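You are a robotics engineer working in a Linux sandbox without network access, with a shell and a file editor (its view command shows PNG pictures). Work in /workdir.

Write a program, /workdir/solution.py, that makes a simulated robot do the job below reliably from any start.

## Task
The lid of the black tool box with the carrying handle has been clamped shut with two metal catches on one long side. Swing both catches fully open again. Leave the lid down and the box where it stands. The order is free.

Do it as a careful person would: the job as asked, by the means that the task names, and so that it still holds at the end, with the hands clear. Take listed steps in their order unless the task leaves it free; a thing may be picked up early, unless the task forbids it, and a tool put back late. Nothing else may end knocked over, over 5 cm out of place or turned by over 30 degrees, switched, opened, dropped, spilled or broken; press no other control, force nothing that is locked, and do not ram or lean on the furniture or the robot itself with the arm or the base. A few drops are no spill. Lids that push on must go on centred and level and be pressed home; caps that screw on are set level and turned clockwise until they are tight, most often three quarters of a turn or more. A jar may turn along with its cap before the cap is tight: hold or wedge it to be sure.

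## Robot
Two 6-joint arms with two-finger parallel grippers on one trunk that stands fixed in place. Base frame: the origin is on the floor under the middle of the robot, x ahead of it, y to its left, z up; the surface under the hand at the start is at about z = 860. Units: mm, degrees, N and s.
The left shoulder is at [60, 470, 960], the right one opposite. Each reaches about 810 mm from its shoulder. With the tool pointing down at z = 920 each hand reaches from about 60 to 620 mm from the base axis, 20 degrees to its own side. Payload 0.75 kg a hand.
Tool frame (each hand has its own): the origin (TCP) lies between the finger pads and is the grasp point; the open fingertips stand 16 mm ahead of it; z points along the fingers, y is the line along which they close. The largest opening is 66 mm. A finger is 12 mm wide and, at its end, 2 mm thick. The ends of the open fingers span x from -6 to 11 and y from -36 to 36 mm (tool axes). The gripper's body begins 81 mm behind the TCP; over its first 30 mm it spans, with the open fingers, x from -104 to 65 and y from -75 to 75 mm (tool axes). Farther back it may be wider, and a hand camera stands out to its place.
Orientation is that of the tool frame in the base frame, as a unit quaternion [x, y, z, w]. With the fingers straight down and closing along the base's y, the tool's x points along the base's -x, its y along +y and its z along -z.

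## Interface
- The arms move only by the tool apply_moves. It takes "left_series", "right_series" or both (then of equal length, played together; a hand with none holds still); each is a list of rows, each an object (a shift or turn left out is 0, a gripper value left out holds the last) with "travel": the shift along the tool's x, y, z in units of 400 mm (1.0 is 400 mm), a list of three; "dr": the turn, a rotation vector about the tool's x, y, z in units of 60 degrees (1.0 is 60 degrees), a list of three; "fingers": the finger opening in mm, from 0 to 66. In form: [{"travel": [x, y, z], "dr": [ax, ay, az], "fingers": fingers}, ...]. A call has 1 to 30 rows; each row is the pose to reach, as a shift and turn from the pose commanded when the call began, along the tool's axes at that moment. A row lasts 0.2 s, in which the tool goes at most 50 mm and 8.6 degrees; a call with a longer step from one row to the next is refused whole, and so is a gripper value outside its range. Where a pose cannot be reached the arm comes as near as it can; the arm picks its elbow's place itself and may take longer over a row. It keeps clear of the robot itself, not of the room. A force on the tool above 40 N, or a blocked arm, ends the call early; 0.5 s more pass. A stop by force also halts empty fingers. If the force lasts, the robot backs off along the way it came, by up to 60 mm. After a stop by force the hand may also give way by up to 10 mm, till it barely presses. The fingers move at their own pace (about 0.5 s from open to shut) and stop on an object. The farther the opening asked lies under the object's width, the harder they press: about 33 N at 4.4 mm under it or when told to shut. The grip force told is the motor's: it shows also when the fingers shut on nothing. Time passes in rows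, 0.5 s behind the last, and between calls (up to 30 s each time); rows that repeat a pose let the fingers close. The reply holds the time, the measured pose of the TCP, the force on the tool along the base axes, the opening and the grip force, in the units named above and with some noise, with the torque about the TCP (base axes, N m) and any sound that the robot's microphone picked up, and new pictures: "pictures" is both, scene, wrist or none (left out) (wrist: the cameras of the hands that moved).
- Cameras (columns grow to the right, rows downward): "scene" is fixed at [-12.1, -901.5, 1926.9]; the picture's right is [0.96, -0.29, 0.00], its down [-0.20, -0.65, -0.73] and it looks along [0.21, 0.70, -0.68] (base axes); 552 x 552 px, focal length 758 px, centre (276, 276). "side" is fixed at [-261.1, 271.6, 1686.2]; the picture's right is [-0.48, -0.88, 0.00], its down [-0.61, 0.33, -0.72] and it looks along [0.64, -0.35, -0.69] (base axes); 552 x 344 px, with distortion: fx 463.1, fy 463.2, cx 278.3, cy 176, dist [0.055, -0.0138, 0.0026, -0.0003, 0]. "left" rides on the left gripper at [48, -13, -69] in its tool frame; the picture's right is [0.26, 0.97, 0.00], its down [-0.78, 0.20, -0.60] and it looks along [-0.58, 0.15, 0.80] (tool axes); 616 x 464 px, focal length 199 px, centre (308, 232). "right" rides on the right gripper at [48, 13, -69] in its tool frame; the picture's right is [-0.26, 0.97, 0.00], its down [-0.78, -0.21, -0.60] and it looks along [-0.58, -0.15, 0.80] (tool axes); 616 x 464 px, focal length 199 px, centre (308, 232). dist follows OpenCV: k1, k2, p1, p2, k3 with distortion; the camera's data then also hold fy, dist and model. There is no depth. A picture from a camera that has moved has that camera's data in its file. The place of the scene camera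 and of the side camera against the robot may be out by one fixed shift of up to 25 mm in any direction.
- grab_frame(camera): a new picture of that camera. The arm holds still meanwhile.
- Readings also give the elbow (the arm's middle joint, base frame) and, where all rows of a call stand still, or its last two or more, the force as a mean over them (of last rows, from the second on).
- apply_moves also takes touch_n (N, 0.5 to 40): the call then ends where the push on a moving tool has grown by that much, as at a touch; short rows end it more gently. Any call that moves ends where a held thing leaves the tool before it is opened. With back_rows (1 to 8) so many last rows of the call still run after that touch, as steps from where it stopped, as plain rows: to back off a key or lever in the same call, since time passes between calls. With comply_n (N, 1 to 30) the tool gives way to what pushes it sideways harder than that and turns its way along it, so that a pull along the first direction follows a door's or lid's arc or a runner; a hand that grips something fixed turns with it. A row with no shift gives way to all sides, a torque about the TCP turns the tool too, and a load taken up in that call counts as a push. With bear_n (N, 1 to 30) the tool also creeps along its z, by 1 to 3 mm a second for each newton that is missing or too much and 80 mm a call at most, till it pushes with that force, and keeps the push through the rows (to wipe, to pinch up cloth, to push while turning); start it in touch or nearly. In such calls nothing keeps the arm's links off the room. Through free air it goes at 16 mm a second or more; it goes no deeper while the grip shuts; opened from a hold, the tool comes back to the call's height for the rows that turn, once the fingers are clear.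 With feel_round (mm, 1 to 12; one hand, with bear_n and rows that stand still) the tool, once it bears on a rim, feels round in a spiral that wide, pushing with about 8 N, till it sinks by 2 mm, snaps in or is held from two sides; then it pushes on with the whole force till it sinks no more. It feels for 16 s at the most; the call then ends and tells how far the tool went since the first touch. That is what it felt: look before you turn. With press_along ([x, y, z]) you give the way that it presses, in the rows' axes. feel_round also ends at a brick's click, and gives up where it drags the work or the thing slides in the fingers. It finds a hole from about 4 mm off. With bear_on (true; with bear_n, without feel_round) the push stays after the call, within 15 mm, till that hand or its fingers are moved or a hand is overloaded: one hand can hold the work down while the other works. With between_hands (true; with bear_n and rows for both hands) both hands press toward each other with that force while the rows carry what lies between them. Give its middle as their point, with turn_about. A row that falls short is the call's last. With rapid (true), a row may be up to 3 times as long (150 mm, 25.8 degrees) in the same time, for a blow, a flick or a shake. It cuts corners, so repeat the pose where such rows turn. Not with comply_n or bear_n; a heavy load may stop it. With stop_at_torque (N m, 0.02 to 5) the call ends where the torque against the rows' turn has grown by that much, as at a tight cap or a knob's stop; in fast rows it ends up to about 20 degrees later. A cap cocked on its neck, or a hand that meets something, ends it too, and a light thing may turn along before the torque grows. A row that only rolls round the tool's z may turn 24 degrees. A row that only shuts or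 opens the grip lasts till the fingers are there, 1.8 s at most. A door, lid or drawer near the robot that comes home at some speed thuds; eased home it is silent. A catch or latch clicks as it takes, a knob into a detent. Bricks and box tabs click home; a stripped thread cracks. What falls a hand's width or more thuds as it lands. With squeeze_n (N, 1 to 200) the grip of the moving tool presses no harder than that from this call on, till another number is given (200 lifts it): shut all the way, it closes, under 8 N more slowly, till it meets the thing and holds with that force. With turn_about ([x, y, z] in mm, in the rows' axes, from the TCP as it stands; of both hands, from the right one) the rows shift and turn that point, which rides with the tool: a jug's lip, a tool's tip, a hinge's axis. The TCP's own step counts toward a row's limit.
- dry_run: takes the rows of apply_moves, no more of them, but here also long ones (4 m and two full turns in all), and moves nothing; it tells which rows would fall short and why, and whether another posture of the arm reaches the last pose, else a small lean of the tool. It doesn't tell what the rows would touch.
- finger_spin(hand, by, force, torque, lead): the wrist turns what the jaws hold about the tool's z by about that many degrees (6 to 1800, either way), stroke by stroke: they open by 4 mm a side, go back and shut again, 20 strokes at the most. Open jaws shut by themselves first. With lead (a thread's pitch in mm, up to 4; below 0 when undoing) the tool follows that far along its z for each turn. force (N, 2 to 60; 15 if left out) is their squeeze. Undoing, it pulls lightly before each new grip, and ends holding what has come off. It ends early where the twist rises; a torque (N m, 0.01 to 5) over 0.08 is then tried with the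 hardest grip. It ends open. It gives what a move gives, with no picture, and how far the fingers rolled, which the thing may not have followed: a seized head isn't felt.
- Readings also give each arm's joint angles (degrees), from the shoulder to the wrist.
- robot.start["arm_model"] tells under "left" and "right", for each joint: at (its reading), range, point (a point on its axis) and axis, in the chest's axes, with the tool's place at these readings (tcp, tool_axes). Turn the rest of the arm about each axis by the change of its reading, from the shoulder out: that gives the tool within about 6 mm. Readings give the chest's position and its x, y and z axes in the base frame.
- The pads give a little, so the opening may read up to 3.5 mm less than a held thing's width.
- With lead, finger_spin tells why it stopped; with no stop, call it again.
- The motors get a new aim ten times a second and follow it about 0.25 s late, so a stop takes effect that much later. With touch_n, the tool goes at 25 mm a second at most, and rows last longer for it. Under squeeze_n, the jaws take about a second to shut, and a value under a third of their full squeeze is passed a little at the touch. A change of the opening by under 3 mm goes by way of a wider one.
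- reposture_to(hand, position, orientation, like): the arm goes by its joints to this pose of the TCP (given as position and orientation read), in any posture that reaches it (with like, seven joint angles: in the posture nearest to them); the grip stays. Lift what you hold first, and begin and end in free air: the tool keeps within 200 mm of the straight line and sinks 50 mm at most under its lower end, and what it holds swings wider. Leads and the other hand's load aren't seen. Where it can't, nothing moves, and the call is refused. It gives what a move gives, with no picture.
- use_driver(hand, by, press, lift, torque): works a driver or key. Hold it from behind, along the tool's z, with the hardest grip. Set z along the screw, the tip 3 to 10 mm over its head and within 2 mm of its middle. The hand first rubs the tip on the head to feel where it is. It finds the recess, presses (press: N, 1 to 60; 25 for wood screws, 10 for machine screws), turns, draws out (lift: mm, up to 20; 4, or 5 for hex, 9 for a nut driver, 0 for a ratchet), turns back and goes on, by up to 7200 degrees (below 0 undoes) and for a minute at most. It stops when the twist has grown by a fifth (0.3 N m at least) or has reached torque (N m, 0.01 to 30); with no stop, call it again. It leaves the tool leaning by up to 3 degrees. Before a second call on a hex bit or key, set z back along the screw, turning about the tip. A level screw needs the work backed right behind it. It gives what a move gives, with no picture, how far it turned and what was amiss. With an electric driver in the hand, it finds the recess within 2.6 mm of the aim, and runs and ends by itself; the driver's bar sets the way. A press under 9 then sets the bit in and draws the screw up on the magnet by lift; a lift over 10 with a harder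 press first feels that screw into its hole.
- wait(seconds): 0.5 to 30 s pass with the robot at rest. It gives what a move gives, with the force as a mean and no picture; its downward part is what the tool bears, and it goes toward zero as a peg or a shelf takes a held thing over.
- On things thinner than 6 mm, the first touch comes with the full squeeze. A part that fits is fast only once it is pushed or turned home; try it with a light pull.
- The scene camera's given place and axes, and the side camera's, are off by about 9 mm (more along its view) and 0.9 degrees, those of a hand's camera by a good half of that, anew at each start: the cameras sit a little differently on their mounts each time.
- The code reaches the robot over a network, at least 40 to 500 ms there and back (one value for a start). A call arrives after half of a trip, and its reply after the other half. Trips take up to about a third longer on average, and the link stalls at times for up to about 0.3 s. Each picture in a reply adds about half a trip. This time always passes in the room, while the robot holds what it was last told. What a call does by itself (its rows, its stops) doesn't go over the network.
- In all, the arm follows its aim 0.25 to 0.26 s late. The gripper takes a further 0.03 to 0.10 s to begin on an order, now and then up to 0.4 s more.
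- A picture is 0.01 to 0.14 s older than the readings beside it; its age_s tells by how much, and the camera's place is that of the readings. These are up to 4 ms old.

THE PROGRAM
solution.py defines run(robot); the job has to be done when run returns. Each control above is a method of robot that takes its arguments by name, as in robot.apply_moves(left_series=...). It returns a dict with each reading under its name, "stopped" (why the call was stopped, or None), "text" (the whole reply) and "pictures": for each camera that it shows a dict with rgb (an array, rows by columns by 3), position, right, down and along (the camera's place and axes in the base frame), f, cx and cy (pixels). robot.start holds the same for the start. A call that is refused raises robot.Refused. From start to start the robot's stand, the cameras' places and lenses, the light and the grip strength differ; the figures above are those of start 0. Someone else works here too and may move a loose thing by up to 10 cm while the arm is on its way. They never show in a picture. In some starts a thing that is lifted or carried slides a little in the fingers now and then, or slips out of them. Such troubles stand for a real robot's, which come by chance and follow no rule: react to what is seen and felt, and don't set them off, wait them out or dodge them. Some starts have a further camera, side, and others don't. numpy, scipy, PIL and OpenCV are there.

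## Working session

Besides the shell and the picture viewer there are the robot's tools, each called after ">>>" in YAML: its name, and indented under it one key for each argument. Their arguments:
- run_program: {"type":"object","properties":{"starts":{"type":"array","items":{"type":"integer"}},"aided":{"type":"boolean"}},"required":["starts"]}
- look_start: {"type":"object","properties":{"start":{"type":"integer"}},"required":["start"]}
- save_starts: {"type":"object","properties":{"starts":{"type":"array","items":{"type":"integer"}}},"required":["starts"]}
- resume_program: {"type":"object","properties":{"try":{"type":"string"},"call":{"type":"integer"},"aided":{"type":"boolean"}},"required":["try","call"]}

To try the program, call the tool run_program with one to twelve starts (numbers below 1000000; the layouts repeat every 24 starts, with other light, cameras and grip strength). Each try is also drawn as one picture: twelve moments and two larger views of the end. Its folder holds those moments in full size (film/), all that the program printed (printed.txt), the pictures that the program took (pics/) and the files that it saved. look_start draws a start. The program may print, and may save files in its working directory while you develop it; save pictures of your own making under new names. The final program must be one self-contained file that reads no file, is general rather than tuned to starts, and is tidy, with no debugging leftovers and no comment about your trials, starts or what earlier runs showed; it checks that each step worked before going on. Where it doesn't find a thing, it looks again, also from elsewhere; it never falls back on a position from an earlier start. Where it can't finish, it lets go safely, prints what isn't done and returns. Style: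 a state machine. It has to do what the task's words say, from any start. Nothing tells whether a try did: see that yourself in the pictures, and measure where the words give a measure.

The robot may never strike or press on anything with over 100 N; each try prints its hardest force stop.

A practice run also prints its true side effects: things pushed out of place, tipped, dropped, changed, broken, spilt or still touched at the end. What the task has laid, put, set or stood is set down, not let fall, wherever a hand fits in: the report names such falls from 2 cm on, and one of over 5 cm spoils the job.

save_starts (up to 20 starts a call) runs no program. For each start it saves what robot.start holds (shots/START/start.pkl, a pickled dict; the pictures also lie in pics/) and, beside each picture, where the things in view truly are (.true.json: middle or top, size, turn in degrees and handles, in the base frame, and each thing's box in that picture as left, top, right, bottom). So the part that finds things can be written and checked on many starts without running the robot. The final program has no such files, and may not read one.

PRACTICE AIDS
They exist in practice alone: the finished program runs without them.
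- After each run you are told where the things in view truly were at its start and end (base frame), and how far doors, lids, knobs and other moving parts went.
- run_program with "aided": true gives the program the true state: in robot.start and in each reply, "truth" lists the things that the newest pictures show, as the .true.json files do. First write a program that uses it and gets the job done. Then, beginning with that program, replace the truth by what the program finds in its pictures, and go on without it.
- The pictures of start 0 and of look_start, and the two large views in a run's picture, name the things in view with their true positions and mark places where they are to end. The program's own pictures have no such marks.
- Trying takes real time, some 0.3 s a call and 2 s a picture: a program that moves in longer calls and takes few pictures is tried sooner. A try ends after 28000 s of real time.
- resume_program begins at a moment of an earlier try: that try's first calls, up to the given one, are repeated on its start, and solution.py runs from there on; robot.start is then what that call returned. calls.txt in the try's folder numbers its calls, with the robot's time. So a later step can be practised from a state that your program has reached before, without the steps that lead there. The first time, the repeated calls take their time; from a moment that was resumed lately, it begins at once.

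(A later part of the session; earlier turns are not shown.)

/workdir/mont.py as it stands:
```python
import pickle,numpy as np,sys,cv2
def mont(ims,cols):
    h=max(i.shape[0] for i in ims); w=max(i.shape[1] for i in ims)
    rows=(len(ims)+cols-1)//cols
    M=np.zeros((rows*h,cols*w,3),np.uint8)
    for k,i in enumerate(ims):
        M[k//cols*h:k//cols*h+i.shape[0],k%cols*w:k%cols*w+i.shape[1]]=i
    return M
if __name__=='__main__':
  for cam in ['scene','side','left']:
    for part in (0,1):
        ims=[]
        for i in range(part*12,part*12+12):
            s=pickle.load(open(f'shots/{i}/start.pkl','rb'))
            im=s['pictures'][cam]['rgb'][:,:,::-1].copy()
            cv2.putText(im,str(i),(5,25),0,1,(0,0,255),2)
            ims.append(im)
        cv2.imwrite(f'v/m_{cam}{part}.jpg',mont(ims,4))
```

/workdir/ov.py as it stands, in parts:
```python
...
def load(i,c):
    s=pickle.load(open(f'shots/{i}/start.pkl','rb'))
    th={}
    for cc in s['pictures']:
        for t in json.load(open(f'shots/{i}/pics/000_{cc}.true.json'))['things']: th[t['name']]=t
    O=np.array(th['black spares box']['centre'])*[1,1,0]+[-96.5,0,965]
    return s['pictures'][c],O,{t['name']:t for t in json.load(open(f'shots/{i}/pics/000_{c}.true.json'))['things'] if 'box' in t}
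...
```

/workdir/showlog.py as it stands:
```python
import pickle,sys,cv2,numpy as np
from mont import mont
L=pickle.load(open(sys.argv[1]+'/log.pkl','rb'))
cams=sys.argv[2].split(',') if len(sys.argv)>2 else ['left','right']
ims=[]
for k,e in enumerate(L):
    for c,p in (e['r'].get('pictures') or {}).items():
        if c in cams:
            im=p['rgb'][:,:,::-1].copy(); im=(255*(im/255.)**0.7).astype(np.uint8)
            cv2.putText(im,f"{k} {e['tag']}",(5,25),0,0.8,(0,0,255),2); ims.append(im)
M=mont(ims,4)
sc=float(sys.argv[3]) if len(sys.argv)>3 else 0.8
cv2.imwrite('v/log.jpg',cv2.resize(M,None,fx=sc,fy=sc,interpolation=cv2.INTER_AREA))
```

>>> run_program:
  starts: [6]
  aided: true

```text
start 6: the program ran to its end; ended at 44 s after 30 calls; force stops 9, the hardest at 42 N; side effects: spares box was pushed out of place; picture: runs/004_start6/film.png
truly, at the start (base frame, mm): left catch middle [356.0, 184.0, 1012.0], turned to -0.0 degrees (shut 0.0, open 110.0); right catch middle [356.0, 16.0, 1012.0], turned to -0.0 degrees (shut 0.0, open 110.0); black spares box lid middle [449.0, 100.0, 1026.0], turned to -0.0 degrees (shut 0.0, open 105.0); black spares box middle [450.0, 100.0, 921.0], turned -90.0 degrees; belt speed switch middle [647.0, -451.0, 920.0], turned to -45.0 degrees (shut -45.0, open 45.0); lower belt switch middle [647.0, -390.0, 920.0], turned to 0.0 degrees (shut -50.0, open 50.0); upper belt switch middle [647.0, -329.0, 920.0], turned to 0.0 degrees (shut -50.0, open 50.0)
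truly, at the end (base frame, mm): left catch middle [277.0, 173.0, 1012.0], turned to -0.0 degrees (shut 0.0, open 110.0); right catch middle [340.0, 17.0, 1012.0], turned to -0.0 degrees (shut 0.0, open 110.0); black spares box lid middle [395.0, 130.0, 1026.0], turned to -0.0 degrees (shut 0.0, open 105.0); black spares box middle [396.0, 130.0, 921.0], turned -68.0 degrees; belt speed switch middle [647.0, -451.0, 920.0], turned to -45.0 degrees (shut -45.0, open 45.0); lower belt switch middle [647.0, -390.0, 920.0], turned to 0.0 degrees (shut -50.0, open 50.0); upper belt switch middle [647.0, -329.0, 920.0], turned to 0.0 degrees (shut -50.0, open 50.0)
truly, parts that move: left catch turns from 0 (shut) to 110 (open) degrees: -0 at the start, -0 to -0 on the way, -0 at the end; right catch turns from 0 (shut) to 110 (open) degrees: -0 at the start, -0 to -0 on the way, -0 at the end; black spares box lid turns from 0 (shut) to 105 (open) degrees: -0 at the start, -0 to -0 on the way, -0 at the end; belt speed switch turns from -45 (shut) to 45 (open) degrees: -45 at the start, -45 to -45 on the way, -45 at the end; lower belt switch turns from -50 (shut) to 50 (open) degrees: 0 at the start, 0 to 0 on the way, 0 at the end; upper belt switch turns from -50 (shut) to 50 (open) degrees: 0 at the start, 0 to 0 on the way, 0 at the end; upright clamp handle slides from 0 (shut) to -43 (open) mm: 0 at the start, 0 to 0 on the way, 0 at the end; upright clamp screw turns from 0 (shut) to 3700 (open) degrees: 7.3 at the start, 7.3 to 7.3 on the way, 7.3 at the end
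gs are from after the stop); the commanded pose is now the measured one {}
   ! stopped in row 8 (left hand): the force on the tool passed its limit at 40 N (the readings are from after the stop); the commanded pose is now the measured one
        [(-0.0, [279.0, 173.0, 965.0]), (-0.0, [338.0, 16.0, 965.0]), -0.0, ([399.0, 128.0, 921.0], -70.0, 0)]
-61,-11 t 36.2 cmd [294.4 186.8 970. ] err [27.6  3.3 87.3] rerr [-7.8 -9.5  2.6] F [-1.1  1.3  0.3] w 0.0 0.0 stop stopped in row 8 (left hand): the force on the tool passed its limit at 40 N (the readings are from after the stop); the commanded pose is now the measured one {}
   ! stopped in row 8 (left hand): the force on the tool passed its limit at 40 N (the readings are from after the stop); the commanded pose is now the measured one
        [(-0.0, [279.0, 173.0, 965.0]), (-0.0, [338.0, 16.0, 965.0]), -0.0, ([399.0, 128.0, 921.0], -70.0, 0)]
-58,-21 t 38.7 cmd [297.2 186.8 959.6] err [24.6  3.4 97.9] rerr [ -8.4 -10.    2.5] F [-1.2 -0.1  1.9] w 0.0 0.2 stop stopped in row 9 (left hand): the force on the tool passed its limit at 42 N (the readings are from after the stop); the commanded pose is now the measured one {}
   ! stopped in row 9 (left hand): the force on the tool passed its limit at 42 N (the readings are from after the stop); the commanded pose is now the measured one
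        [(-0.0, [279.0, 173.0, 965.0]), (-0.0, [338.0, 16.0, 965.0]), -0.0, ([399.0, 128.0, 921.0], -70.0, 0)]
-54,-31 t 41.0 cmd [301.8 186.8 949.8] err [ 19.9   3.6 107.9] rerr [ -9.2 -10.6   2.5] F [-1.8  1.7  0.7] w 0.0 0.0 stop stopped in row 8 (left hand): the force on the tool passed its limit at 41 N (the readings are from after the stop); the commanded pose is now the measured one {}
   ! stopped in row 8 (left hand): the force on the tool passed its limit at 41 N (the readings are from after the stop); the commanded pose is now the measured one
        [(-0.0, [279.0, 173.0, 965.0]), (-0.0, [338.0, 16.0, 965.0]), -0.0, ([399.0, 128.0, 921.0], -70.0, 0)]
-45,60 t 42.4 cmd [ 310.5  186.8 1040.8] err [ 6.6  2.8 14.3] rerr [-1.9 -2.5  0.9] F [-0.8  6.9  8.6] w 0.0 0.1 stop None {}
        [(-0.0, [276.0, 172.0, 965.0]), (-0.0, [338.0, 16.0, 965.0]), -0.0, ([397.0, 129.0, 922.0], -69.0, 0)]
-60,120 t 43.5 cmd [ 295.5  186.8 1100.8] err [ 1.5 -0.3 -7.5] rerr [ 0.6  0.6 -0. ] F [-2.4  3.9 -7. ] w 0.0 0.0 stop None {}
        [(-0.0, [275.0, 172.0, 965.0]), (-0.0, [338.0, 16.0, 965.0]), -0.0, ([396.0, 130.0, 921.0], -68.0, 0)]
```

```bash
cd /workdir && head -44 runs/004_start6/printed.txt | cut -c1-130 | paste - - | sed 's/  */ /g; s/stop None {}//'| cut -c1-210; python3 showlog.py runs/004_start6 left 0.5
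```

```text
-30,140 t 1.4 cmd [ 325.5 186.8 1120.8] err [-2.7 1.7 1.4] rerr [0.1 0.1 0.3] F [-10.2 9.7 -8.5] w 65.9 0.0 	 [(-0.0, [353.0, 184.0, 965.0]), (-0.0, [353.0, 16.0, 965.0]), -0.0, ([450.0, 100.0, 921.0], -90.0, 0
-30,140 t 2.7 cmd [ 325.5 186.8 1120.8] err [-1.8 1.1 1.5] rerr [ 0. -0.1 0.1] F [-7. 8.2 -5. ] w 0.0 25.3 	 [(-0.0, [353.0, 184.0, 965.0]), (-0.0, [353.0, 16.0, 965.0]), -0.0, ([450.0, 100.0, 921.0], -90.0, 0)
50,100 t 4.2 cmd [ 405.5 186.8 1080.8] err [-3.5 1.7 1.5] rerr [0.2 0.1 0.1] F [-14.5 9.7 -7.2] w 0.0 25.3 	 [(-0.0, [353.0, 184.0, 965.0]), (-0.0, [353.0, 16.0, 965.0]), -0.0, ([450.0, 100.0, 921.0], -90.0, 0)
50,85 t 5.2 cmd [ 405.5 186.8 1065.8] err [-0.2 -0.3 4.2] rerr [-0.2 -0.2 0.1] F [ 3. -3.6 6.4] w 0.0 26.3 	 [(-0.0, [353.0, 184.0, 965.0]), (-0.0, [353.0, 16.0, 965.0]), -0.0, ([450.0, 100.0, 921.0], -90.0, 0)
50,78 t 6.1 cmd [ 405.5 186.8 1058.8] err [ 0.3 -0.1 3.1] rerr [-0.1 -0.1 0.2] F [ 4. -3.3 6.5] w 0.0 25.9 	 [(-0.0, [353.0, 184.0, 965.0]), (-0.0, [353.0, 16.0, 965.0]), -0.0, ([450.0, 100.0, 921.0], -90.0, 0)
50,74 t 6.9 cmd [ 405.5 186.8 1054.8] err [ 0.6 -0.5 3.1] rerr [-0.1 -0.1 0.2] F [ 3.9 -3.4 6.3] w 0.0 25.7 	 [(-0.0, [353.0, 184.0, 965.0]), (-0.0, [353.0, 16.0, 965.0]), -0.0, ([450.0, 100.0, 921.0], -90.0, 0
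50,70 t 7.8 cmd [ 405.5 186.8 1050.8] err [ 0.5 -0.1 3.9] rerr [-0.1 -0.1 0.2] F [11. -7.1 16. ] w 0.0 25.4 	 [(-0.0, [353.0, 184.0, 965.0]), (-0.0, [353.0, 16.0, 965.0]), -0.0, ([450.0, 100.0, 921.0], -90.0, 0
50,66 t 8.7 cmd [ 405.5 186.8 1046.8] err [0.5 0.1 7.9] rerr [-0.6 -0.6 0.2] F [ 9.4 -5.5 17.7] w 0.0 25.4 	 [(-0.0, [354.0, 184.0, 965.0]), (-0.0, [354.0, 16.0, 965.0]), -0.0, ([450.0, 100.0, 921.0], -90.0, 0)
50,66 t 9.6 cmd [ 405.5 186.8 1046.8] err [0.5 0.1 7.9] rerr [-0.6 -0.6 0.2] F [ 9.1 -5.6 17.4] w 0.0 25.6 	 [(-0.0, [354.0, 184.0, 965.0]), (-0.0, [354.0, 16.0, 965.0]), -0.0, ([450.0, 100.0, 921.0], -90.0, 0)
40,66 t 10.8 cmd [ 395.5 186.8 1046.8] err [7.1 0.5 8. ] rerr [-1.1 -1.3 0.5] F [18.7 -9.1 17.9] w 0.0 25.7 	 [(-0.0, [351.0, 184.0, 965.0]), (-0.0, [353.0, 16.0, 965.0]), -0.0, ([448.0, 101.0, 921.0], -89.0, 0
30,66 t 11.9 cmd [ 385.5 186.8 1046.8] err [7.3 1.7 8. ] rerr [-0.9 -1.2 0.6] F [18.4 -7. 17.5] w 0.0 25.5 	 [(-0.0, [342.0, 183.0, 965.0]), (-0.0, [350.0, 15.0, 965.0]), -0.0, ([442.0, 104.0, 921.0], -87.0, 0)
25,66 t 12.8 cmd [ 380.5 186.8 1046.8] err [7.4 1.9 8. ] rerr [-0.9 -1.2 0.7] F [20.1 -8.8 17.4] w 0.0 25.5 	 [(-0.0, [338.0, 182.0, 965.0]), (-0.0, [349.0, 15.0, 965.0]), -0.0, ([440.0, 105.0, 921.0], -86.0, 0
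20,66 t 13.7 cmd [ 375.5 186.8 1046.8] err [7.3 2.1 8.1] rerr [-0.9 -1.2 0.7] F [16.4 -8.3 17.3] w 0.0 25.8 	 [(-0.0, [333.0, 182.0, 965.0]), (-0.0, [348.0, 14.0, 965.0]), -0.0, ([436.0, 107.0, 921.0], -85.0, 0
15,66 t 14.7 cmd [ 370.5 186.8 1046.8] err [7.3 2.3 8. ] rerr [-0.8 -1.2 0.6] F [17.2 -7.1 17.1] w 0.0 25.7 	 [(0.0, [328.0, 181.0, 965.0]), (-0.0, [347.0, 14.0, 965.0]), -0.0, ([433.0, 108.0, 921.0], -84.0, 0)
10,66 t 15.6 cmd [ 365.5 186.8 1046.8] err [7.4 2.4 7.8] rerr [-0.8 -1.2 0.6] F [17.8 -7.6 17.3] w 0.0 25.7 	 [(-0.0, [324.0, 180.0, 965.0]), (-0.0, [345.0, 13.0, 965.0]), -0.0, ([430.0, 109.0, 921.0], -83.0, 0
0,66 t 16.7 cmd [ 355.5 186.8 1046.8] err [7.7 2.2 7.7] rerr [-0.8 -1.2 0.7] F [15.9 -7.9 16.7] w 0.0 25.8 	 [(-0.0, [315.0, 178.0, 965.0]), (-0.0, [343.0, 12.0, 965.0]), -0.0, ([424.0, 111.0, 921.0], -80.0, 0)
-11,61 t 18.1 cmd [ 344.7 186.8 1041.8] err [ 7.7 1.8 12.9] rerr [-1.4 -1.9 0.9] F [17.1 -7.8 22. ] w 0.0 25.6 	 [(0.0, [305.0, 175.0, 965.0]), (-0.0, [341.0, 11.0, 965.0]), -0.0, ([417.0, 114.0, 921.0], -78.0,
-21,58 t 19.4 cmd [ 334.3 186.8 1039. ] err [ 8.5 1.4 15.9] rerr [-1.8 -2.2 1. ] F [17.4 -7.6 22.9] w 0.0 25.7 	 [(-0.0, [296.0, 173.0, 965.0]), (-0.0, [339.0, 10.0, 965.0]), -0.0, ([411.0, 116.0, 921.0], -75.0
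-31,54 t 20.8 cmd [ 324.5 186.8 1034.5] err [ 9.5 0.9 20.5] rerr [-2.5 -2.8 1. ] F [18.4 -8.9 28.6] w 0.0 26.1 	 [(-0.0, [289.0, 171.0, 965.0]), (-0.0, [336.0, 10.0, 965.0]), -0.0, ([405.0, 118.0, 922.0], -74.0
-40,47 t 22.2 cmd [ 315.6 186.8 1028.3] err [12.2 0.9 28.7] rerr [-3.4 -3.7 1.5] F [-6.9 6.5 -5.7] w 0.0 0.2 stop stopped in r	 ! stopped in row 3 (left hand): the force on the tool passed its limit at 40 N (th
 [(-0.0, [282.0, 175.0, 965.0]), (-0.0, [333.0, 14.0, 965.0]), -0.0, ([399.0, 124.0, 921.0], -72.0, 0)]	-47,40 t 24.6 cmd [ 308. 186.8 1020.6] err [19.1 1.8 35.4] rerr [-3.7 -4.7 1.6] F [-1.8 1.1 -1.3] w 0.0 0.
 ! stopped in row 9 (left hand): the force on the tool passed its limit at 40 N (the readings are from after the stop); the comm	 [(-0.0, [282.0, 175.0, 965.0]), (-0.0, [333.0, 14.0, 965.0]), -0.0, ([399.0, 124
```

View /workdir/runs/004_start6/film.png

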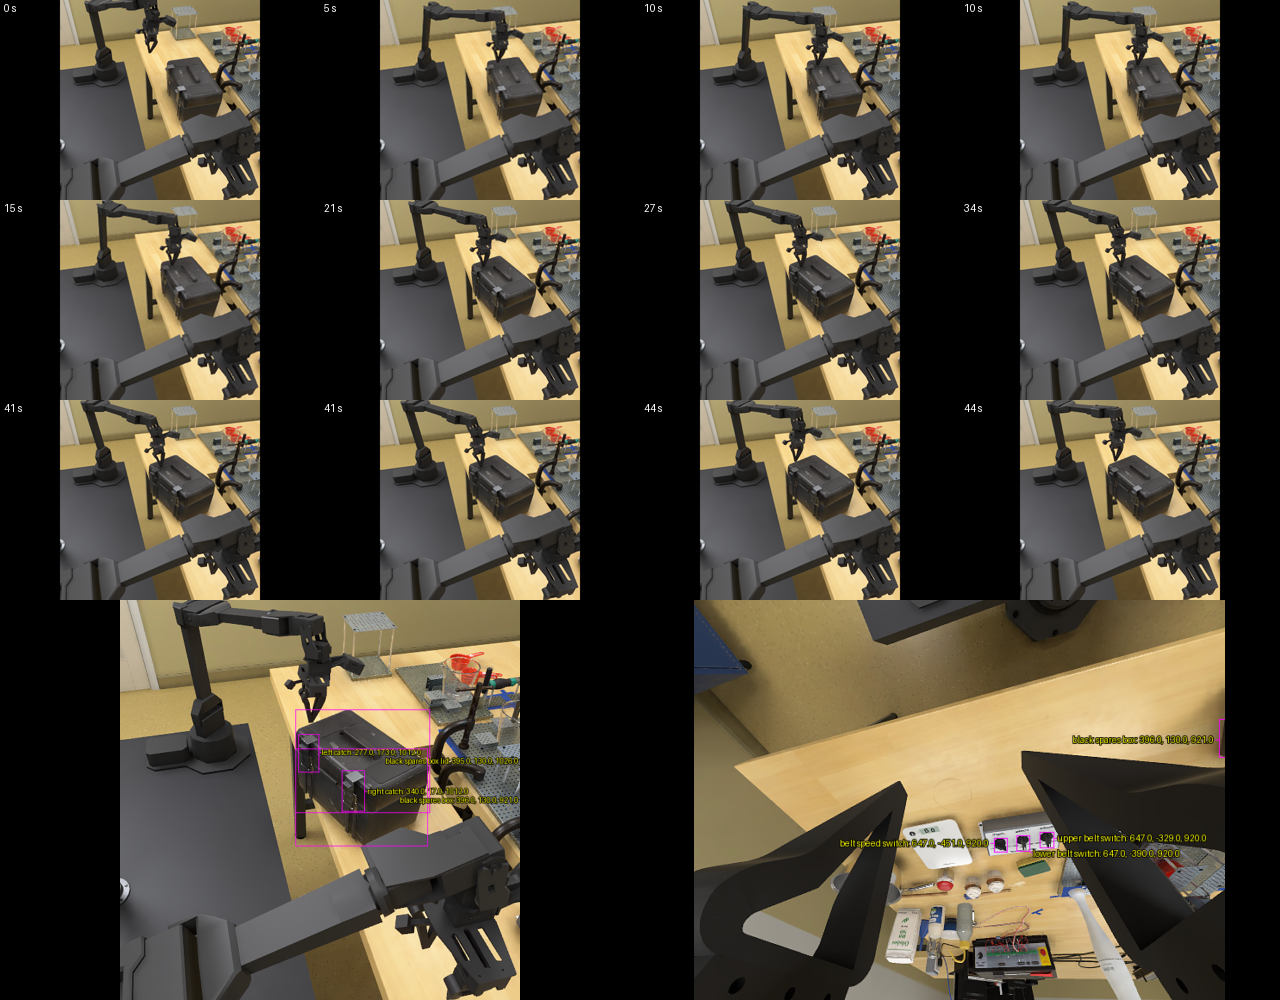

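View /workdir/v/log.jpg

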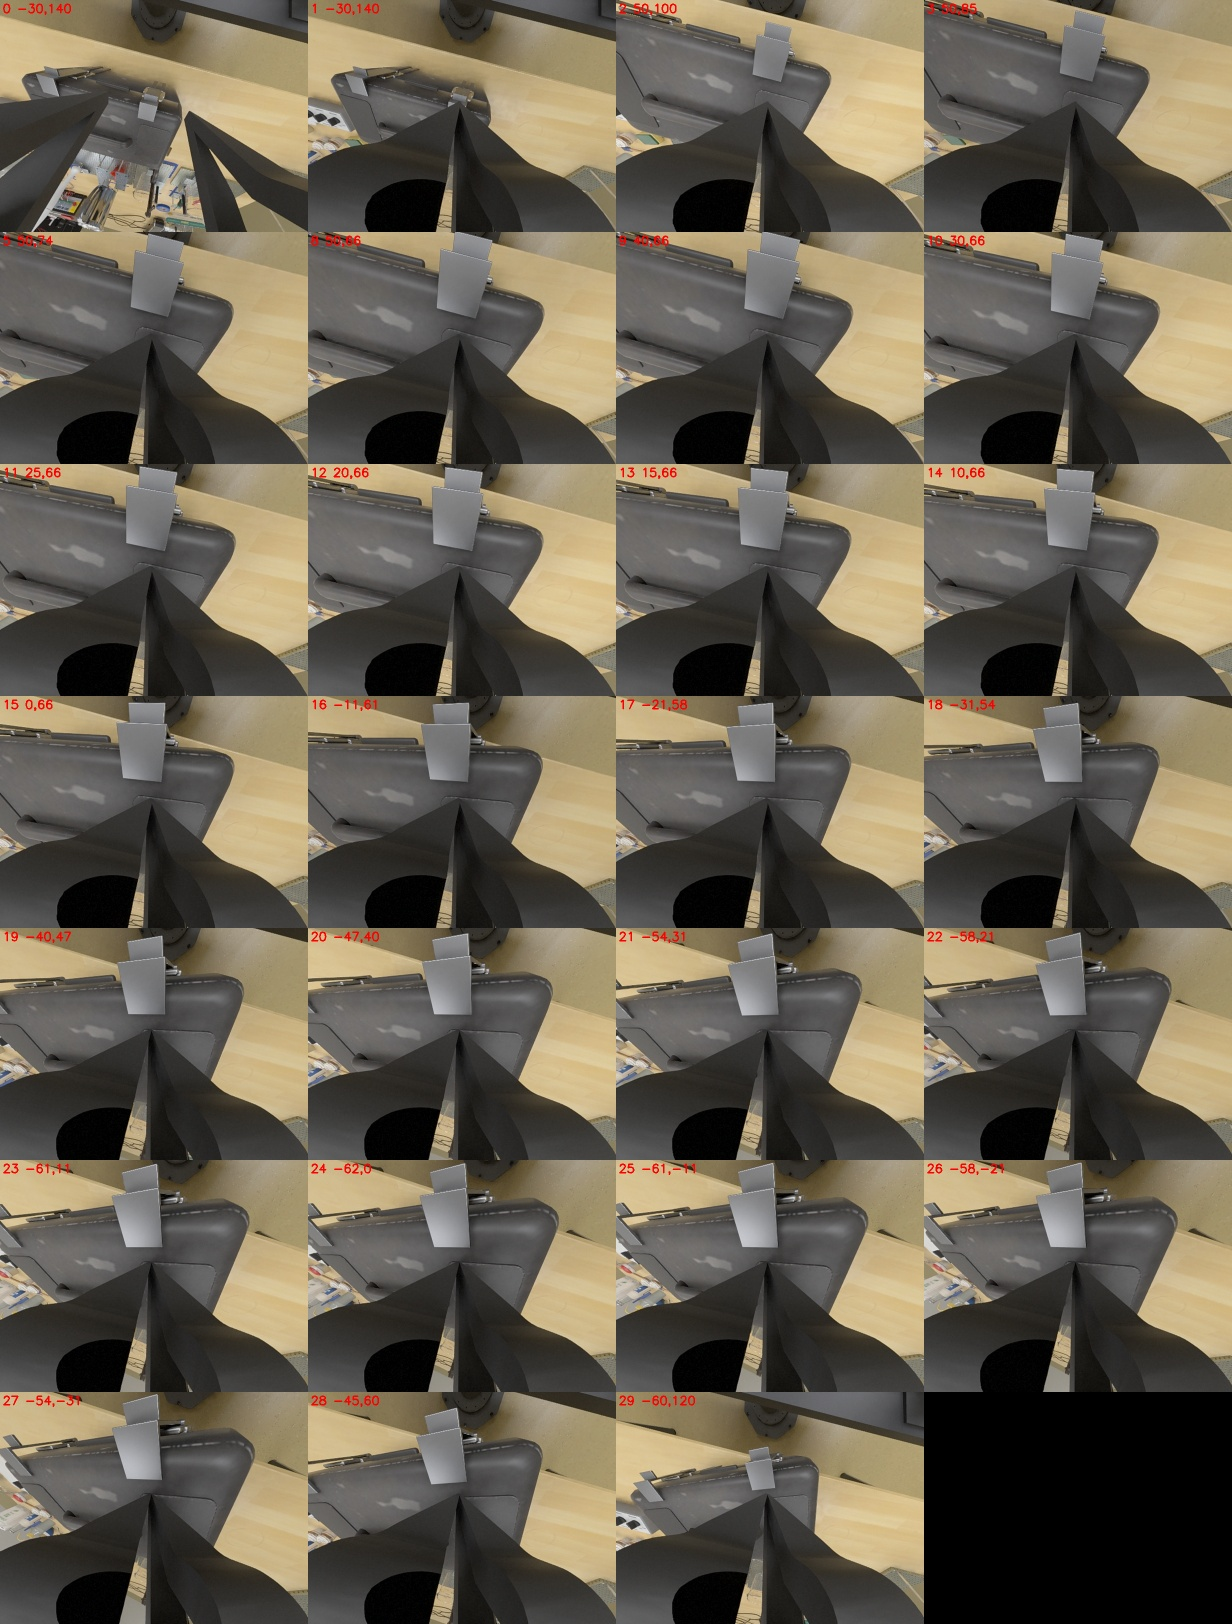

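```bash
cd /workdir && cat > fz.py <<'E'
import pickle,numpy as np,cv2
from mont import mont
ims=[]
for i,c in [(0,'right'),(2,'right'),(3,'right'),(8,'left')]:
    s=pickle.load(open(f'shots/{i}/start.pkl','rb'))
    im=s['pictures'][c]['rgb'][140:320,170:470,::-1]
    im=cv2.resize(im,None,fx=3,fy=3,interpolation=cv2.INTER_CUBIC); ims.append((255*(im/255.)**0.6).astype(np.uint8))
cv2.imwrite('v/z.jpg',mont(ims,2))
E
python3 fz.py
```

```text
(no output)
```

View /workdir/v/z.jpg

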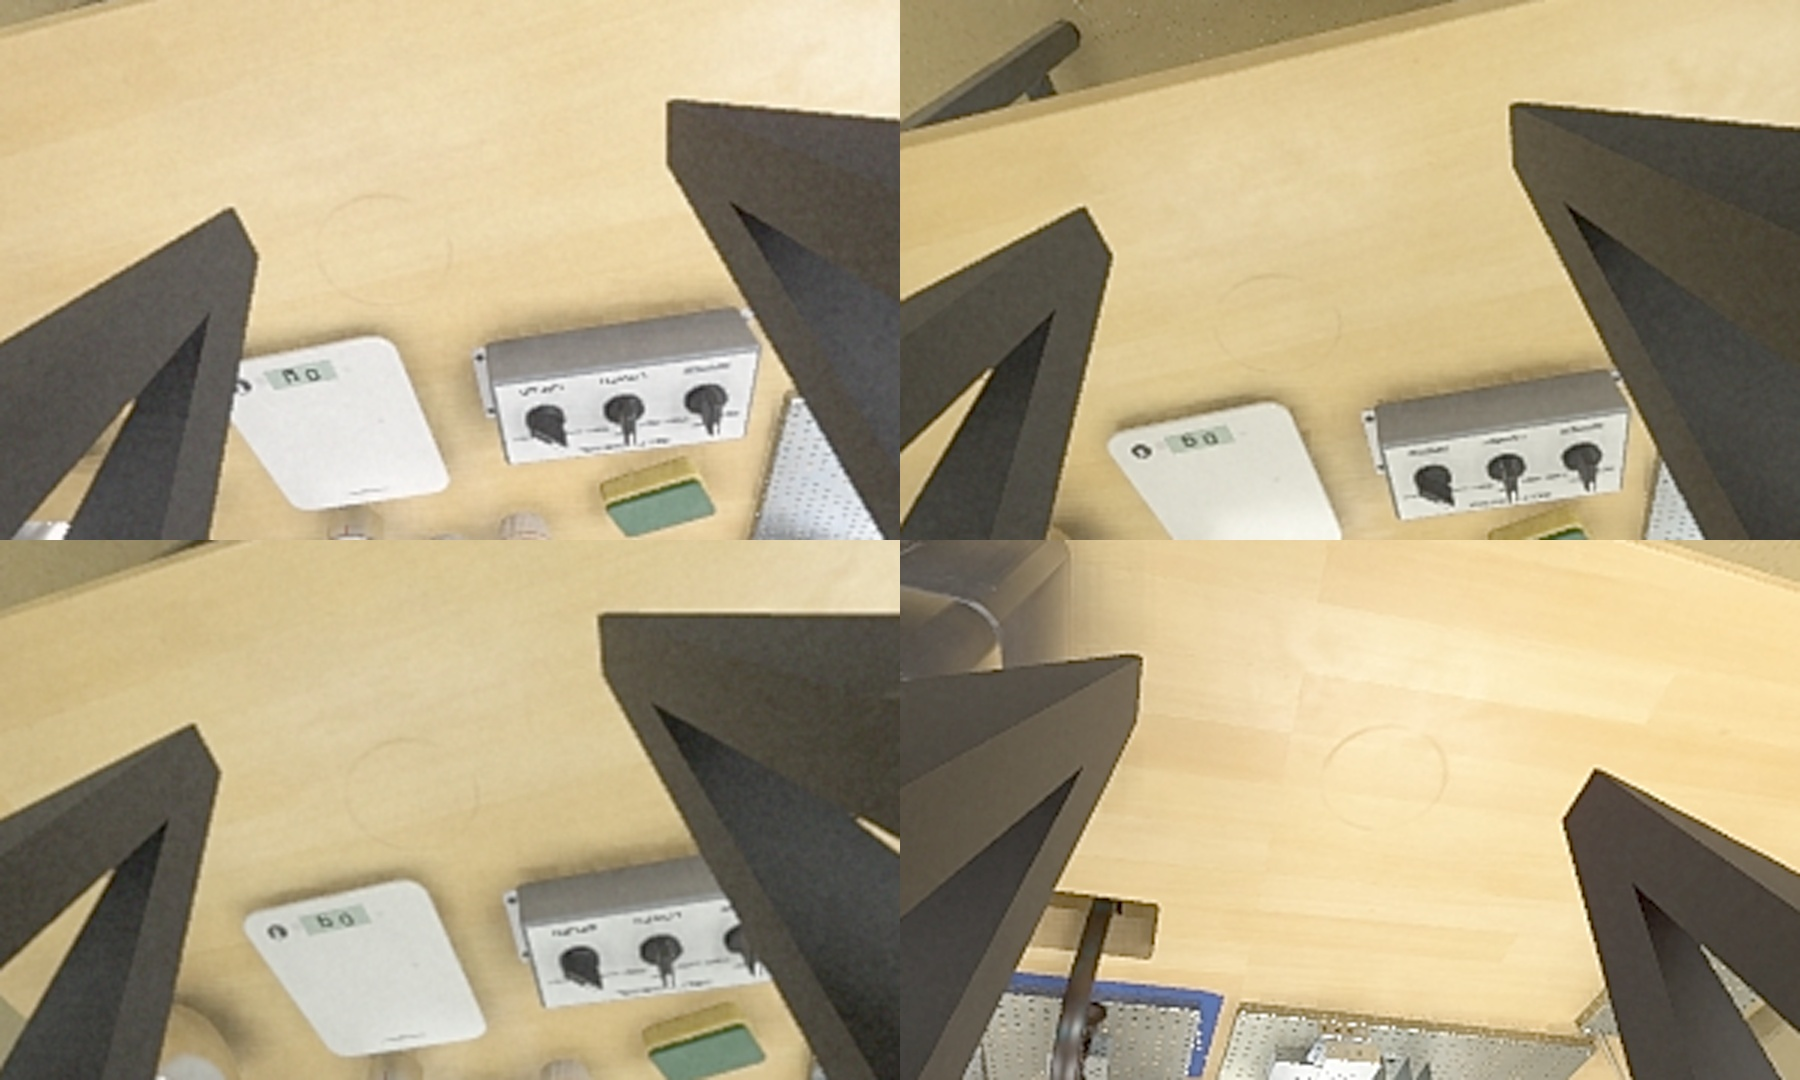

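```bash
cd /workdir && cat > fing.py <<'E'
import pickle,numpy as np,cv2,itertools
from scipy.ndimage import map_coordinates
from scipy.spatial.transform import Rotation as Rot
from mont import mont
np.set_printoptions(precision=1,suppress=True,linewidth=200)
def model(g,w):
    xa,xb,xc,xd,yd,xe,ye,y0=g; S=[]
    h=w/2+y0
    for sg in (1,-1):
        E=np.array([[[xc,h,-25],[xa,h,16]],[[xa,h,16],[xb,h,16]],[[xd,h+yd,16],[xe,h+ye,-10]]])*[1,sg,1]
        S.append(E if sg>0 else E[:,::-1])
    return np.concatenate(S)
class V:
    def __init__(s,st,h,name):
        p=st['pictures'][h]; s.p=p; s.name=name; Rm=Rot.from_quat(st[h+'_orientation']).as_matrix(); sg=1 if h=='left' else -1
        s.pos=np.array([47.7,-12.7*sg,-68.8]); al=np.array([-.577,.153*sg,.8023]); ri=np.array([.256*sg,.9667,0]); s.R=np.array([ri,np.cross(al,ri),al]).T
        s.w=st[h+'_gripper_width']; s.x=np.zeros(6); s.L=np.sqrt(p['rgb'].astype(np.float32).mean(2))
    def proj(s,X,x):
        q=(X-s.pos-x[:3])@(Rot.from_rotvec(np.radians(x[3:])).as_matrix()@s.R); return q[...,:2]/q[...,2:]*s.p['f']+[s.p['cx']-.5,s.p['cy']-.5]
    def samp(s,g,x):
        U=s.proj(model(g,s.w),x); out=[];N=[]
        for k,(a,b) in enumerate(U):
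            t=np.linspace(.15,.85,6) if k%3==1 else np.linspace(.05,.95,16); d=(b-a)/np.linalg.norm(b-a)
            out.append(a+(b-a)*t[:,None]); N.append(np.tile([d[1],-d[0]],(len(t),1)))
        return np.vstack(out),np.vstack(N)
    def at(s,u,o=1): return map_coordinates(s.L,[u[...,1],u[...,0]],order=o,mode='nearest')
    def res(s,g,x):
        u,n=s.samp(g,x); return np.r_[((u-s.m)*n).sum(1)*s.ok/.5,x[:3]/3.5,x[3:]/.4]
Vs=[]
for i in range(24):
    st=pickle.load(open(f'shots/{i}/start.pkl','rb'))
    for h in ('right','left'): Vs.append(V(st,h,(i,h)))
g=np.array([-6,6,-14,6,2,14,12,0.])
from scipy.optimize import least_squares
v=Vs[0]; cl=np.array([[[900,520],[668,162]],[[668,162],[668,103]],[[675,100],[900,120]],[[257,257],[210,540]],[[232,208],[257,257]],[[0,338],[228,209]]])/3+[170,140]
def f(z):
    U=v.proj(model(z[:8],66),z[8:]); d=U[:,1]-U[:,0]; n=d[:,::-1]*[1,-1]/np.linalg.norm(d,axis=1)[:,None]
    return np.r_[((cl-U[:,:1])*n[:,None]).sum(2).ravel(),(z[:8]-g)/[2,2,20,2,1,10,10,.3],z[8:11]/3,z[11:]/.3]
g=least_squares(f,np.r_[g,np.zeros(6)]).x[:8]; print(g); g0=g.copy()
for outer in range(2):
  for v in Vs:
    def sc(t):
        u,n=v.samp(g,np.r_[t,0,0,0]); return np.clip(v.at(u+3*n)-v.at(u-3*n),-2,4).sum()
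    best=max(itertools.product(range(-10,11,2),repeat=3),key=sc); v.x=np.r_[best,0,0,0.]
  for rad in (5,4,3,2,2,2):
    N=8+6*len(Vs); H=np.zeros((N,N)); b=np.zeros(N)
    for j,v in enumerate(Vs):
        u,n=v.samp(g,v.x); o=np.arange(-rad-.5,rad+.51,.125); pr=v.at(u[:,None]+o[None,:,None]*n[:,None],3)**2; gr=pr[:,8:]-pr[:,:-8]; k=gr.argmax(1)
        v.ok=(gr.max(1)>12)&(k>0)&(k<gr.shape[1]-1); v.m=u+o[4:-4][k][:,None]*n
        e=v.res(g,v.x); J=np.array([(v.res(g+d[:8],v.x+d[8:])-e)/.01 for d in np.eye(14)*.01]).T; w=1/(1+(e/(rad/2))**2); w[-6:]=1
        I=np.r_[np.arange(8),8+6*j+np.arange(6)]; H[np.ix_(I,I)]+=J.T@(J*w[:,None]); b[I]+=J.T@(e*w); v.e=np.sqrt(np.mean(e[:-6][v.ok]**2))*.5
    H[:8,:8]+=np.eye(8)*.05; b[:8]+=.05*(g-g0)
    d=-np.linalg.solve(H,b); g=g+d[:8]
    for j,v in enumerate(Vs): v.x=v.x+d[8+6*j:][:6]
  print(np.round(g,2).tolist())
for a,b in zip(Vs[::2],Vs[1::2]): print(a.name[0],a.x,a.ok.sum(),round(a.e,2),'|',b.x,b.ok.sum(),round(b.e,2))
X=np.array([v.x for v in Vs]); print(X.mean(0),X.std(0))
E
python3 fing.py
```

```text
[ -4.2   6.  -10.    5.5   1.8  15.    0.    0.1]
[-0.97, 6.0, -8.57, 10.33, -4.13, 16.5, 4.61, 0.66]
[-1.13, 6.0, -8.88, 10.55, -5.49, 16.36, 4.56, 1.15]
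0 [ 1.  -5.9 -0.6 -0.2 -0.   0.3] 70 0.31 | [ 4.7  2.  -1.3  0.5  0.4 -0.5] 54 0.4
1 [-0.3 -3.8 -4.9 -0.1 -0.1 -1. ] 65 0.42 | [-4.2  5.2 10.5  0.1 -0.  -0.4] 47 0.43
2 [-0.8  0.3 -1.5 -1.   0.1 -0.1] 70 0.3 | [ 2.8  7.4  5.1 -0.1 -0.  -0.1] 38 0.17
3 [-2.3 -0.6 -7.8 -1.6  0.2  0.7] 70 0.29 | [-3.8  5.3  4.9  0.4 -0.3  0.8] 56 0.32
4 [-4.1 -0.8 -1.2  0.  -0.2 -0.3] 56 0.28 | [-2.7  4.2  3.4  0.  -0.3 -0.1] 43 0.36
5 [-2.8 -6.5  1.7 -0.9  0.2  0.2] 70 0.25 | [ 1.7  0.5 -2.1  0.7 -0.2  0.1] 47 0.35
6 [ 0.6 -2.7 -1.9 -1.1  0.1  0. ] 69 0.26 | [ 4.8  1.1  1.3  0.2 -0.2  0.1] 34 0.42
7 [-0.8 -0.2 -4.5 -0.6 -0.1  0.2] 57 0.31 | [-1.5  5.9  3.9  0.1 -0.2  0.3] 48 0.63
8 [ 1.  -2.5 -7.1 -1.1  0.4  0.3] 71 0.3 | [-2.7 -4.3  5.3  1.9 -0.1 -0.2] 69 0.43
9 [-6.7 -7.1  5.9  0.1 -0.6 -0.2] 53 0.44 | [-5.5  6.1  9.5  0.4 -0.5  1.1] 60 0.32
10 [-0.4 -4.1 -6.  -0.6  0.1  0.2] 69 0.23 | [0.8 0.5 1.8 0.8 0.  0.7] 61 0.5
11 [ 2.2 -3.7  0.1 -0.2  0.1 -0. ] 61 0.45 | [ 1.7  5.5  6.2  0.2 -0.2  0. ] 40 0.28
12 [ 3.5  0.3 -6.2 -1.   0.1  0. ] 70 0.24 | [-0.5  4.4  5.7  0.3 -0.1 -0.1] 42 0.23
13 [ 0.4 -7.   1.9 -0.1  0.4  0.1] 70 0.22 | [ 0.4  1.  -3.9  0.4 -0.1  0.2] 58 0.56
14 [-0.1 -3.9 -7.9 -0.8  0.4  0.3] 69 0.21 | [ 4.2 -3.3  2.3  1.3  0.3 -0.7] 60 0.52
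15 [-1.3  0.1 -4.6 -1.5  0.   0.4] 70 0.27 | [-5.1  4.1  9.   0.6 -0.4  0.7] 56 0.29
16 [-2.3 -1.7  2.8 -0.9 -0.1  0.4] 67 0.31 | [3.9 8.4 1.5 0.3 0.4 0.9] 59 0.6
17 [  7.2   3.8 -13.1  -1.4   0.3   0.9] 70 0.51 | [ 1.8  5.5  5.7 -0.2  0.3  0. ] 42 0.16
18 [  2.3  -0.2 -11.   -0.9  -0.2   0.2] 62 0.31 | [-1.2  5.4  2.6 -0.  -0.1  0.5] 47 0.34
19 [ 1.1 -3.  -5.2 -0.7  0.3 -0.1] 69 0.26 | [2.1 5.3 7.5 0.2 0.2 0.8] 49 0.4
20 [ 2.  -5.8 -2.2 -0.6  0.1  0.5] 65 0.21 | [-8.2 -2.4  2.3  0.9 -0.4  0.2] 67 0.55
21 [-3.8 -6.   1.1 -0.7 -0.2 -0.4] 71 0.21 | [-3.2  8.   6.8  0.1 -0.2  0.1] 47 0.54
22 [ 5.1  1.5 -2.2 -1.3  0.2  0.5] 69 0.39 | [-0.5 -0.2  1.6  0.3 -0.2  0.1] 48 0.53
23 [ 2.3 -1.9 -4.9 -0.9  0.4 -0.2] 69 0.3 | [ 0.8  4.7 -1.8  1.1 -0.3 -0.7] 53 0.19
[-0.1  0.4  0.2 -0.2 -0.   0.1] [3.2 4.3 5.3 0.8 0.3 0.4]
```

```bash
cd /workdir && python3 - <<'E'
s=open('fing.py').read()
a=s.index('def model'); b=s.index('class V')
s=s[:a]+'''def model(G,w):
    S=[]
    for sg,g in ((1,G[:8]),(-1,G[8:])):
        xa,xb,xc,zt,yc,xe,ye,y0=g; h=w/2+y0
        E=np.array([[[xc,h+yc,-25],[xa,h,16+zt]],[[xa,h,16+zt],[xb,h,16+zt]],[[xb,h+1,16+zt],[xe,h+ye,-10]]])*[1,sg,1]
        S.append(E if sg>0 else E[:,::-1])
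    return np.concatenate(S)
'''+s[b:]
a=s.index('g=np.array([-6'); b=s.index('for outer')
s=s[:a]+'g=np.array([-3,7,-10,0,0,15,2,0.]*2); g0=g.copy(); W=np.array([.05,.05,.05,50,50,.05,.05,200]*2)\n'+s[b:]
s=s.replace("N=8+6","N=16+6").replace("g+d[:8],v.x+d[8:]","g+d[:16],v.x+d[16:]").replace("np.eye(14)","np.eye(22)").replace("np.arange(8),8+6*j","np.arange(16),16+6*j").replace("H[:8,:8]+=np.eye(8)*.05; b[:8]+=.05*(g-g0)","H[:16,:16]+=np.diag(W); b[:16]+=W*(g-g0)").replace("g=g+d[:8]","g=g+d[:16]").replace("d[8+6*j:]","d[16+6*j:]").replace("range(-10,11,2)","range(-12,13,2)")
s+='''
print(X[::2].mean(0),X[1::2].mean(0))
ims=[]
for v in (Vs[0],Vs[34],Vs[17],Vs[41]):
    im=cv2.resize(v.p['rgb'][140:340,120:500,::-1],None,fx=2.2,fy=2.2,interpolation=cv2.INTER_CUBIC); im=(255*(im/255.)**0.6).astype(np.uint8)
    U=v.proj(model(g,v.w),v.x); cv2.polylines(im,list(np.round((U-[120,140]+.5)*2.2-.5).astype(np.int32)),False,(0,0,255),1); ims.append(im)
cv2.imwrite('v/z.jpg',mont(ims,2))
pickle.dump({v.name:v.x for v in Vs},open('dev/fing.pkl','wb'))
'''
open('fing.py','w').write(s)
E
python3 fing.py
```

```text
[-0.56, 9.26, -10.45, -0.12, 1.41, 15.62, 8.68, 0.02, -0.64, 9.28, -9.62, -0.02, 0.79, 15.73, 8.44, 0.02]
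[-0.68, 9.15, -10.53, -0.11, 1.37, 15.51, 8.68, 0.01, -0.72, 9.22, -9.74, -0.01, 0.86, 15.58, 8.86, 0.01]
0 [ 0.4 -5.7  2.7  0.1 -0.3  0.3] 76 0.19 | [ 3.4  1.4  1.7  0.1  0.6 -0.8] 62 0.49
1 [ 1.  -0.5 -9.6 -0.5 -0.1 -0.1] 63 0.28 | [-4.9  5.5 13.3 -0.1 -0.1 -0.2] 44 0.22
2 [-1.4  0.2  1.5 -0.7  0.  -0.4] 76 0.16 | [ 4.6  5.2  1.9  0.2  0.2 -0.2] 45 0.27
3 [-2.9 -0.6 -4.7 -1.4 -0.1  0.5] 76 0.12 | [-4.6  5.9  7.7  0.4 -0.4  1.2] 61 0.35
4 [-3.2  1.4 -5.3 -0.6 -0.2  0.2] 63 0.13 | [-1.1  0.8 -2.5  0.5 -0.1 -0.8] 46 0.43
5 [-3.5 -6.4  4.7 -0.7  0.1  0.1] 76 0.14 | [ 2.8 -1.8 -4.7  0.8 -0.2 -0.2] 48 0.31
6 [-0.1 -2.9  1.2 -0.9  0.1 -0.2] 76 0.16 | [ 3.2  1.3  4.6  0.2  0.1 -0.1] 38 0.39
7 [-1.6 -1.  -1.6 -0.7 -0.  -0.2] 64 0.16 | [  6.5  -2.6 -14.    0.3  -0.2   0.2] 49 0.92
8 [ 0.2 -2.7 -4.  -0.9  0.3  0.1] 76 0.18 | [-3.1 -3.1  8.1  1.9 -0.2  0.6] 74 0.29
9 [-5.6 -4.8  1.5 -0.6 -0.7  0.4] 63 0.17 | [-4.2  3.3  4.5  1.2 -0.5  0.5] 64 0.2
10 [-0.9 -3.9 -2.8 -0.4 -0.1  0.1] 76 0.16 | [-0.7 -0.1  3.9  0.7  0.2  0.1] 55 0.42
11 [ 1.3 -3.8  2.9 -0.   0.3 -0.2] 66 0.19 | [ 3.1  3.1  2.9  0.6  0.1 -0.3] 46 0.25
12 [ 2.8 -0.1 -3.  -0.8  0.1 -0.4] 76 0.16 | [ 0.9  2.   2.6  0.5  0.  -0.3] 43 0.21
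13 [-0.5 -6.8  4.8  0.1  0.4  0.1] 76 0.14 | [-0.4  0.9 -0.9  0.2 -0.3  0.1] 54 0.37
14 [-0.6 -3.8 -4.6 -0.5  0.1  0.2] 76 0.16 | [ 3.8 -1.9  5.3  1.3  0.4  0.2] 60 0.42
15 [-1.9 -0.  -1.4 -1.3 -0.2  0.2] 76 0.19 | [-4.1  1.5  4.7  1.3 -0.3  0.2] 63 0.19
16 [-3.  -1.9  5.6 -0.7 -0.2  0.2] 72 0.17 | [ 5.9  5.4 -2.3  0.6  0.4  0.2] 57 0.24
17 [  6.3   2.8 -10.2  -1.5   0.6   0.4] 76 0.31 | [ 0.8  5.6  8.5 -0.4  0.4  0. ] 43 0.3
18 [ 1.8 -0.3 -7.6 -0.7 -0.4  0. ] 69 0.2 | [-0.1  2.8 -1.5  0.5  0.1 -0.2] 50 0.34
19 [ 0.5 -3.2 -2.1 -0.6  0.2 -0.3] 76 0.13 | [ 3.1  2.3  4.   0.5  0.6 -0.1] 56 0.16
20 [ 1.2 -6.1  0.8 -0.6  0.2  0.3] 71 0.14 | [-8.8 -1.6  4.9  1.  -0.7  0.6] 68 0.38
21 [-4.4 -6.   4.  -0.5 -0.5 -0.4] 76 0.13 | [-1.8  5.7  1.9  0.8  0.1 -0.2] 64 0.57
22 [ 4.4  0.8  0.8 -1.2  0.3 -0. ] 75 0.17 | [-1.7 -0.3  4.1  0.1 -0.2 -0.1] 47 0.45
23 [ 1.4 -2.3 -1.9 -0.8  0.5 -0.5] 76 0.15 | [ 0.1  5.3  1.1  1.1 -0.3 -0.2] 60 0.33
[-0.1 -0.2  0.7 -0.  -0.   0. ] [3.3 3.5 5.1 0.8 0.3 0.4]
[-0.4 -2.4 -1.2 -0.7  0.   0. ] [ 0.1  2.   2.5  0.6 -0.   0. ]
```

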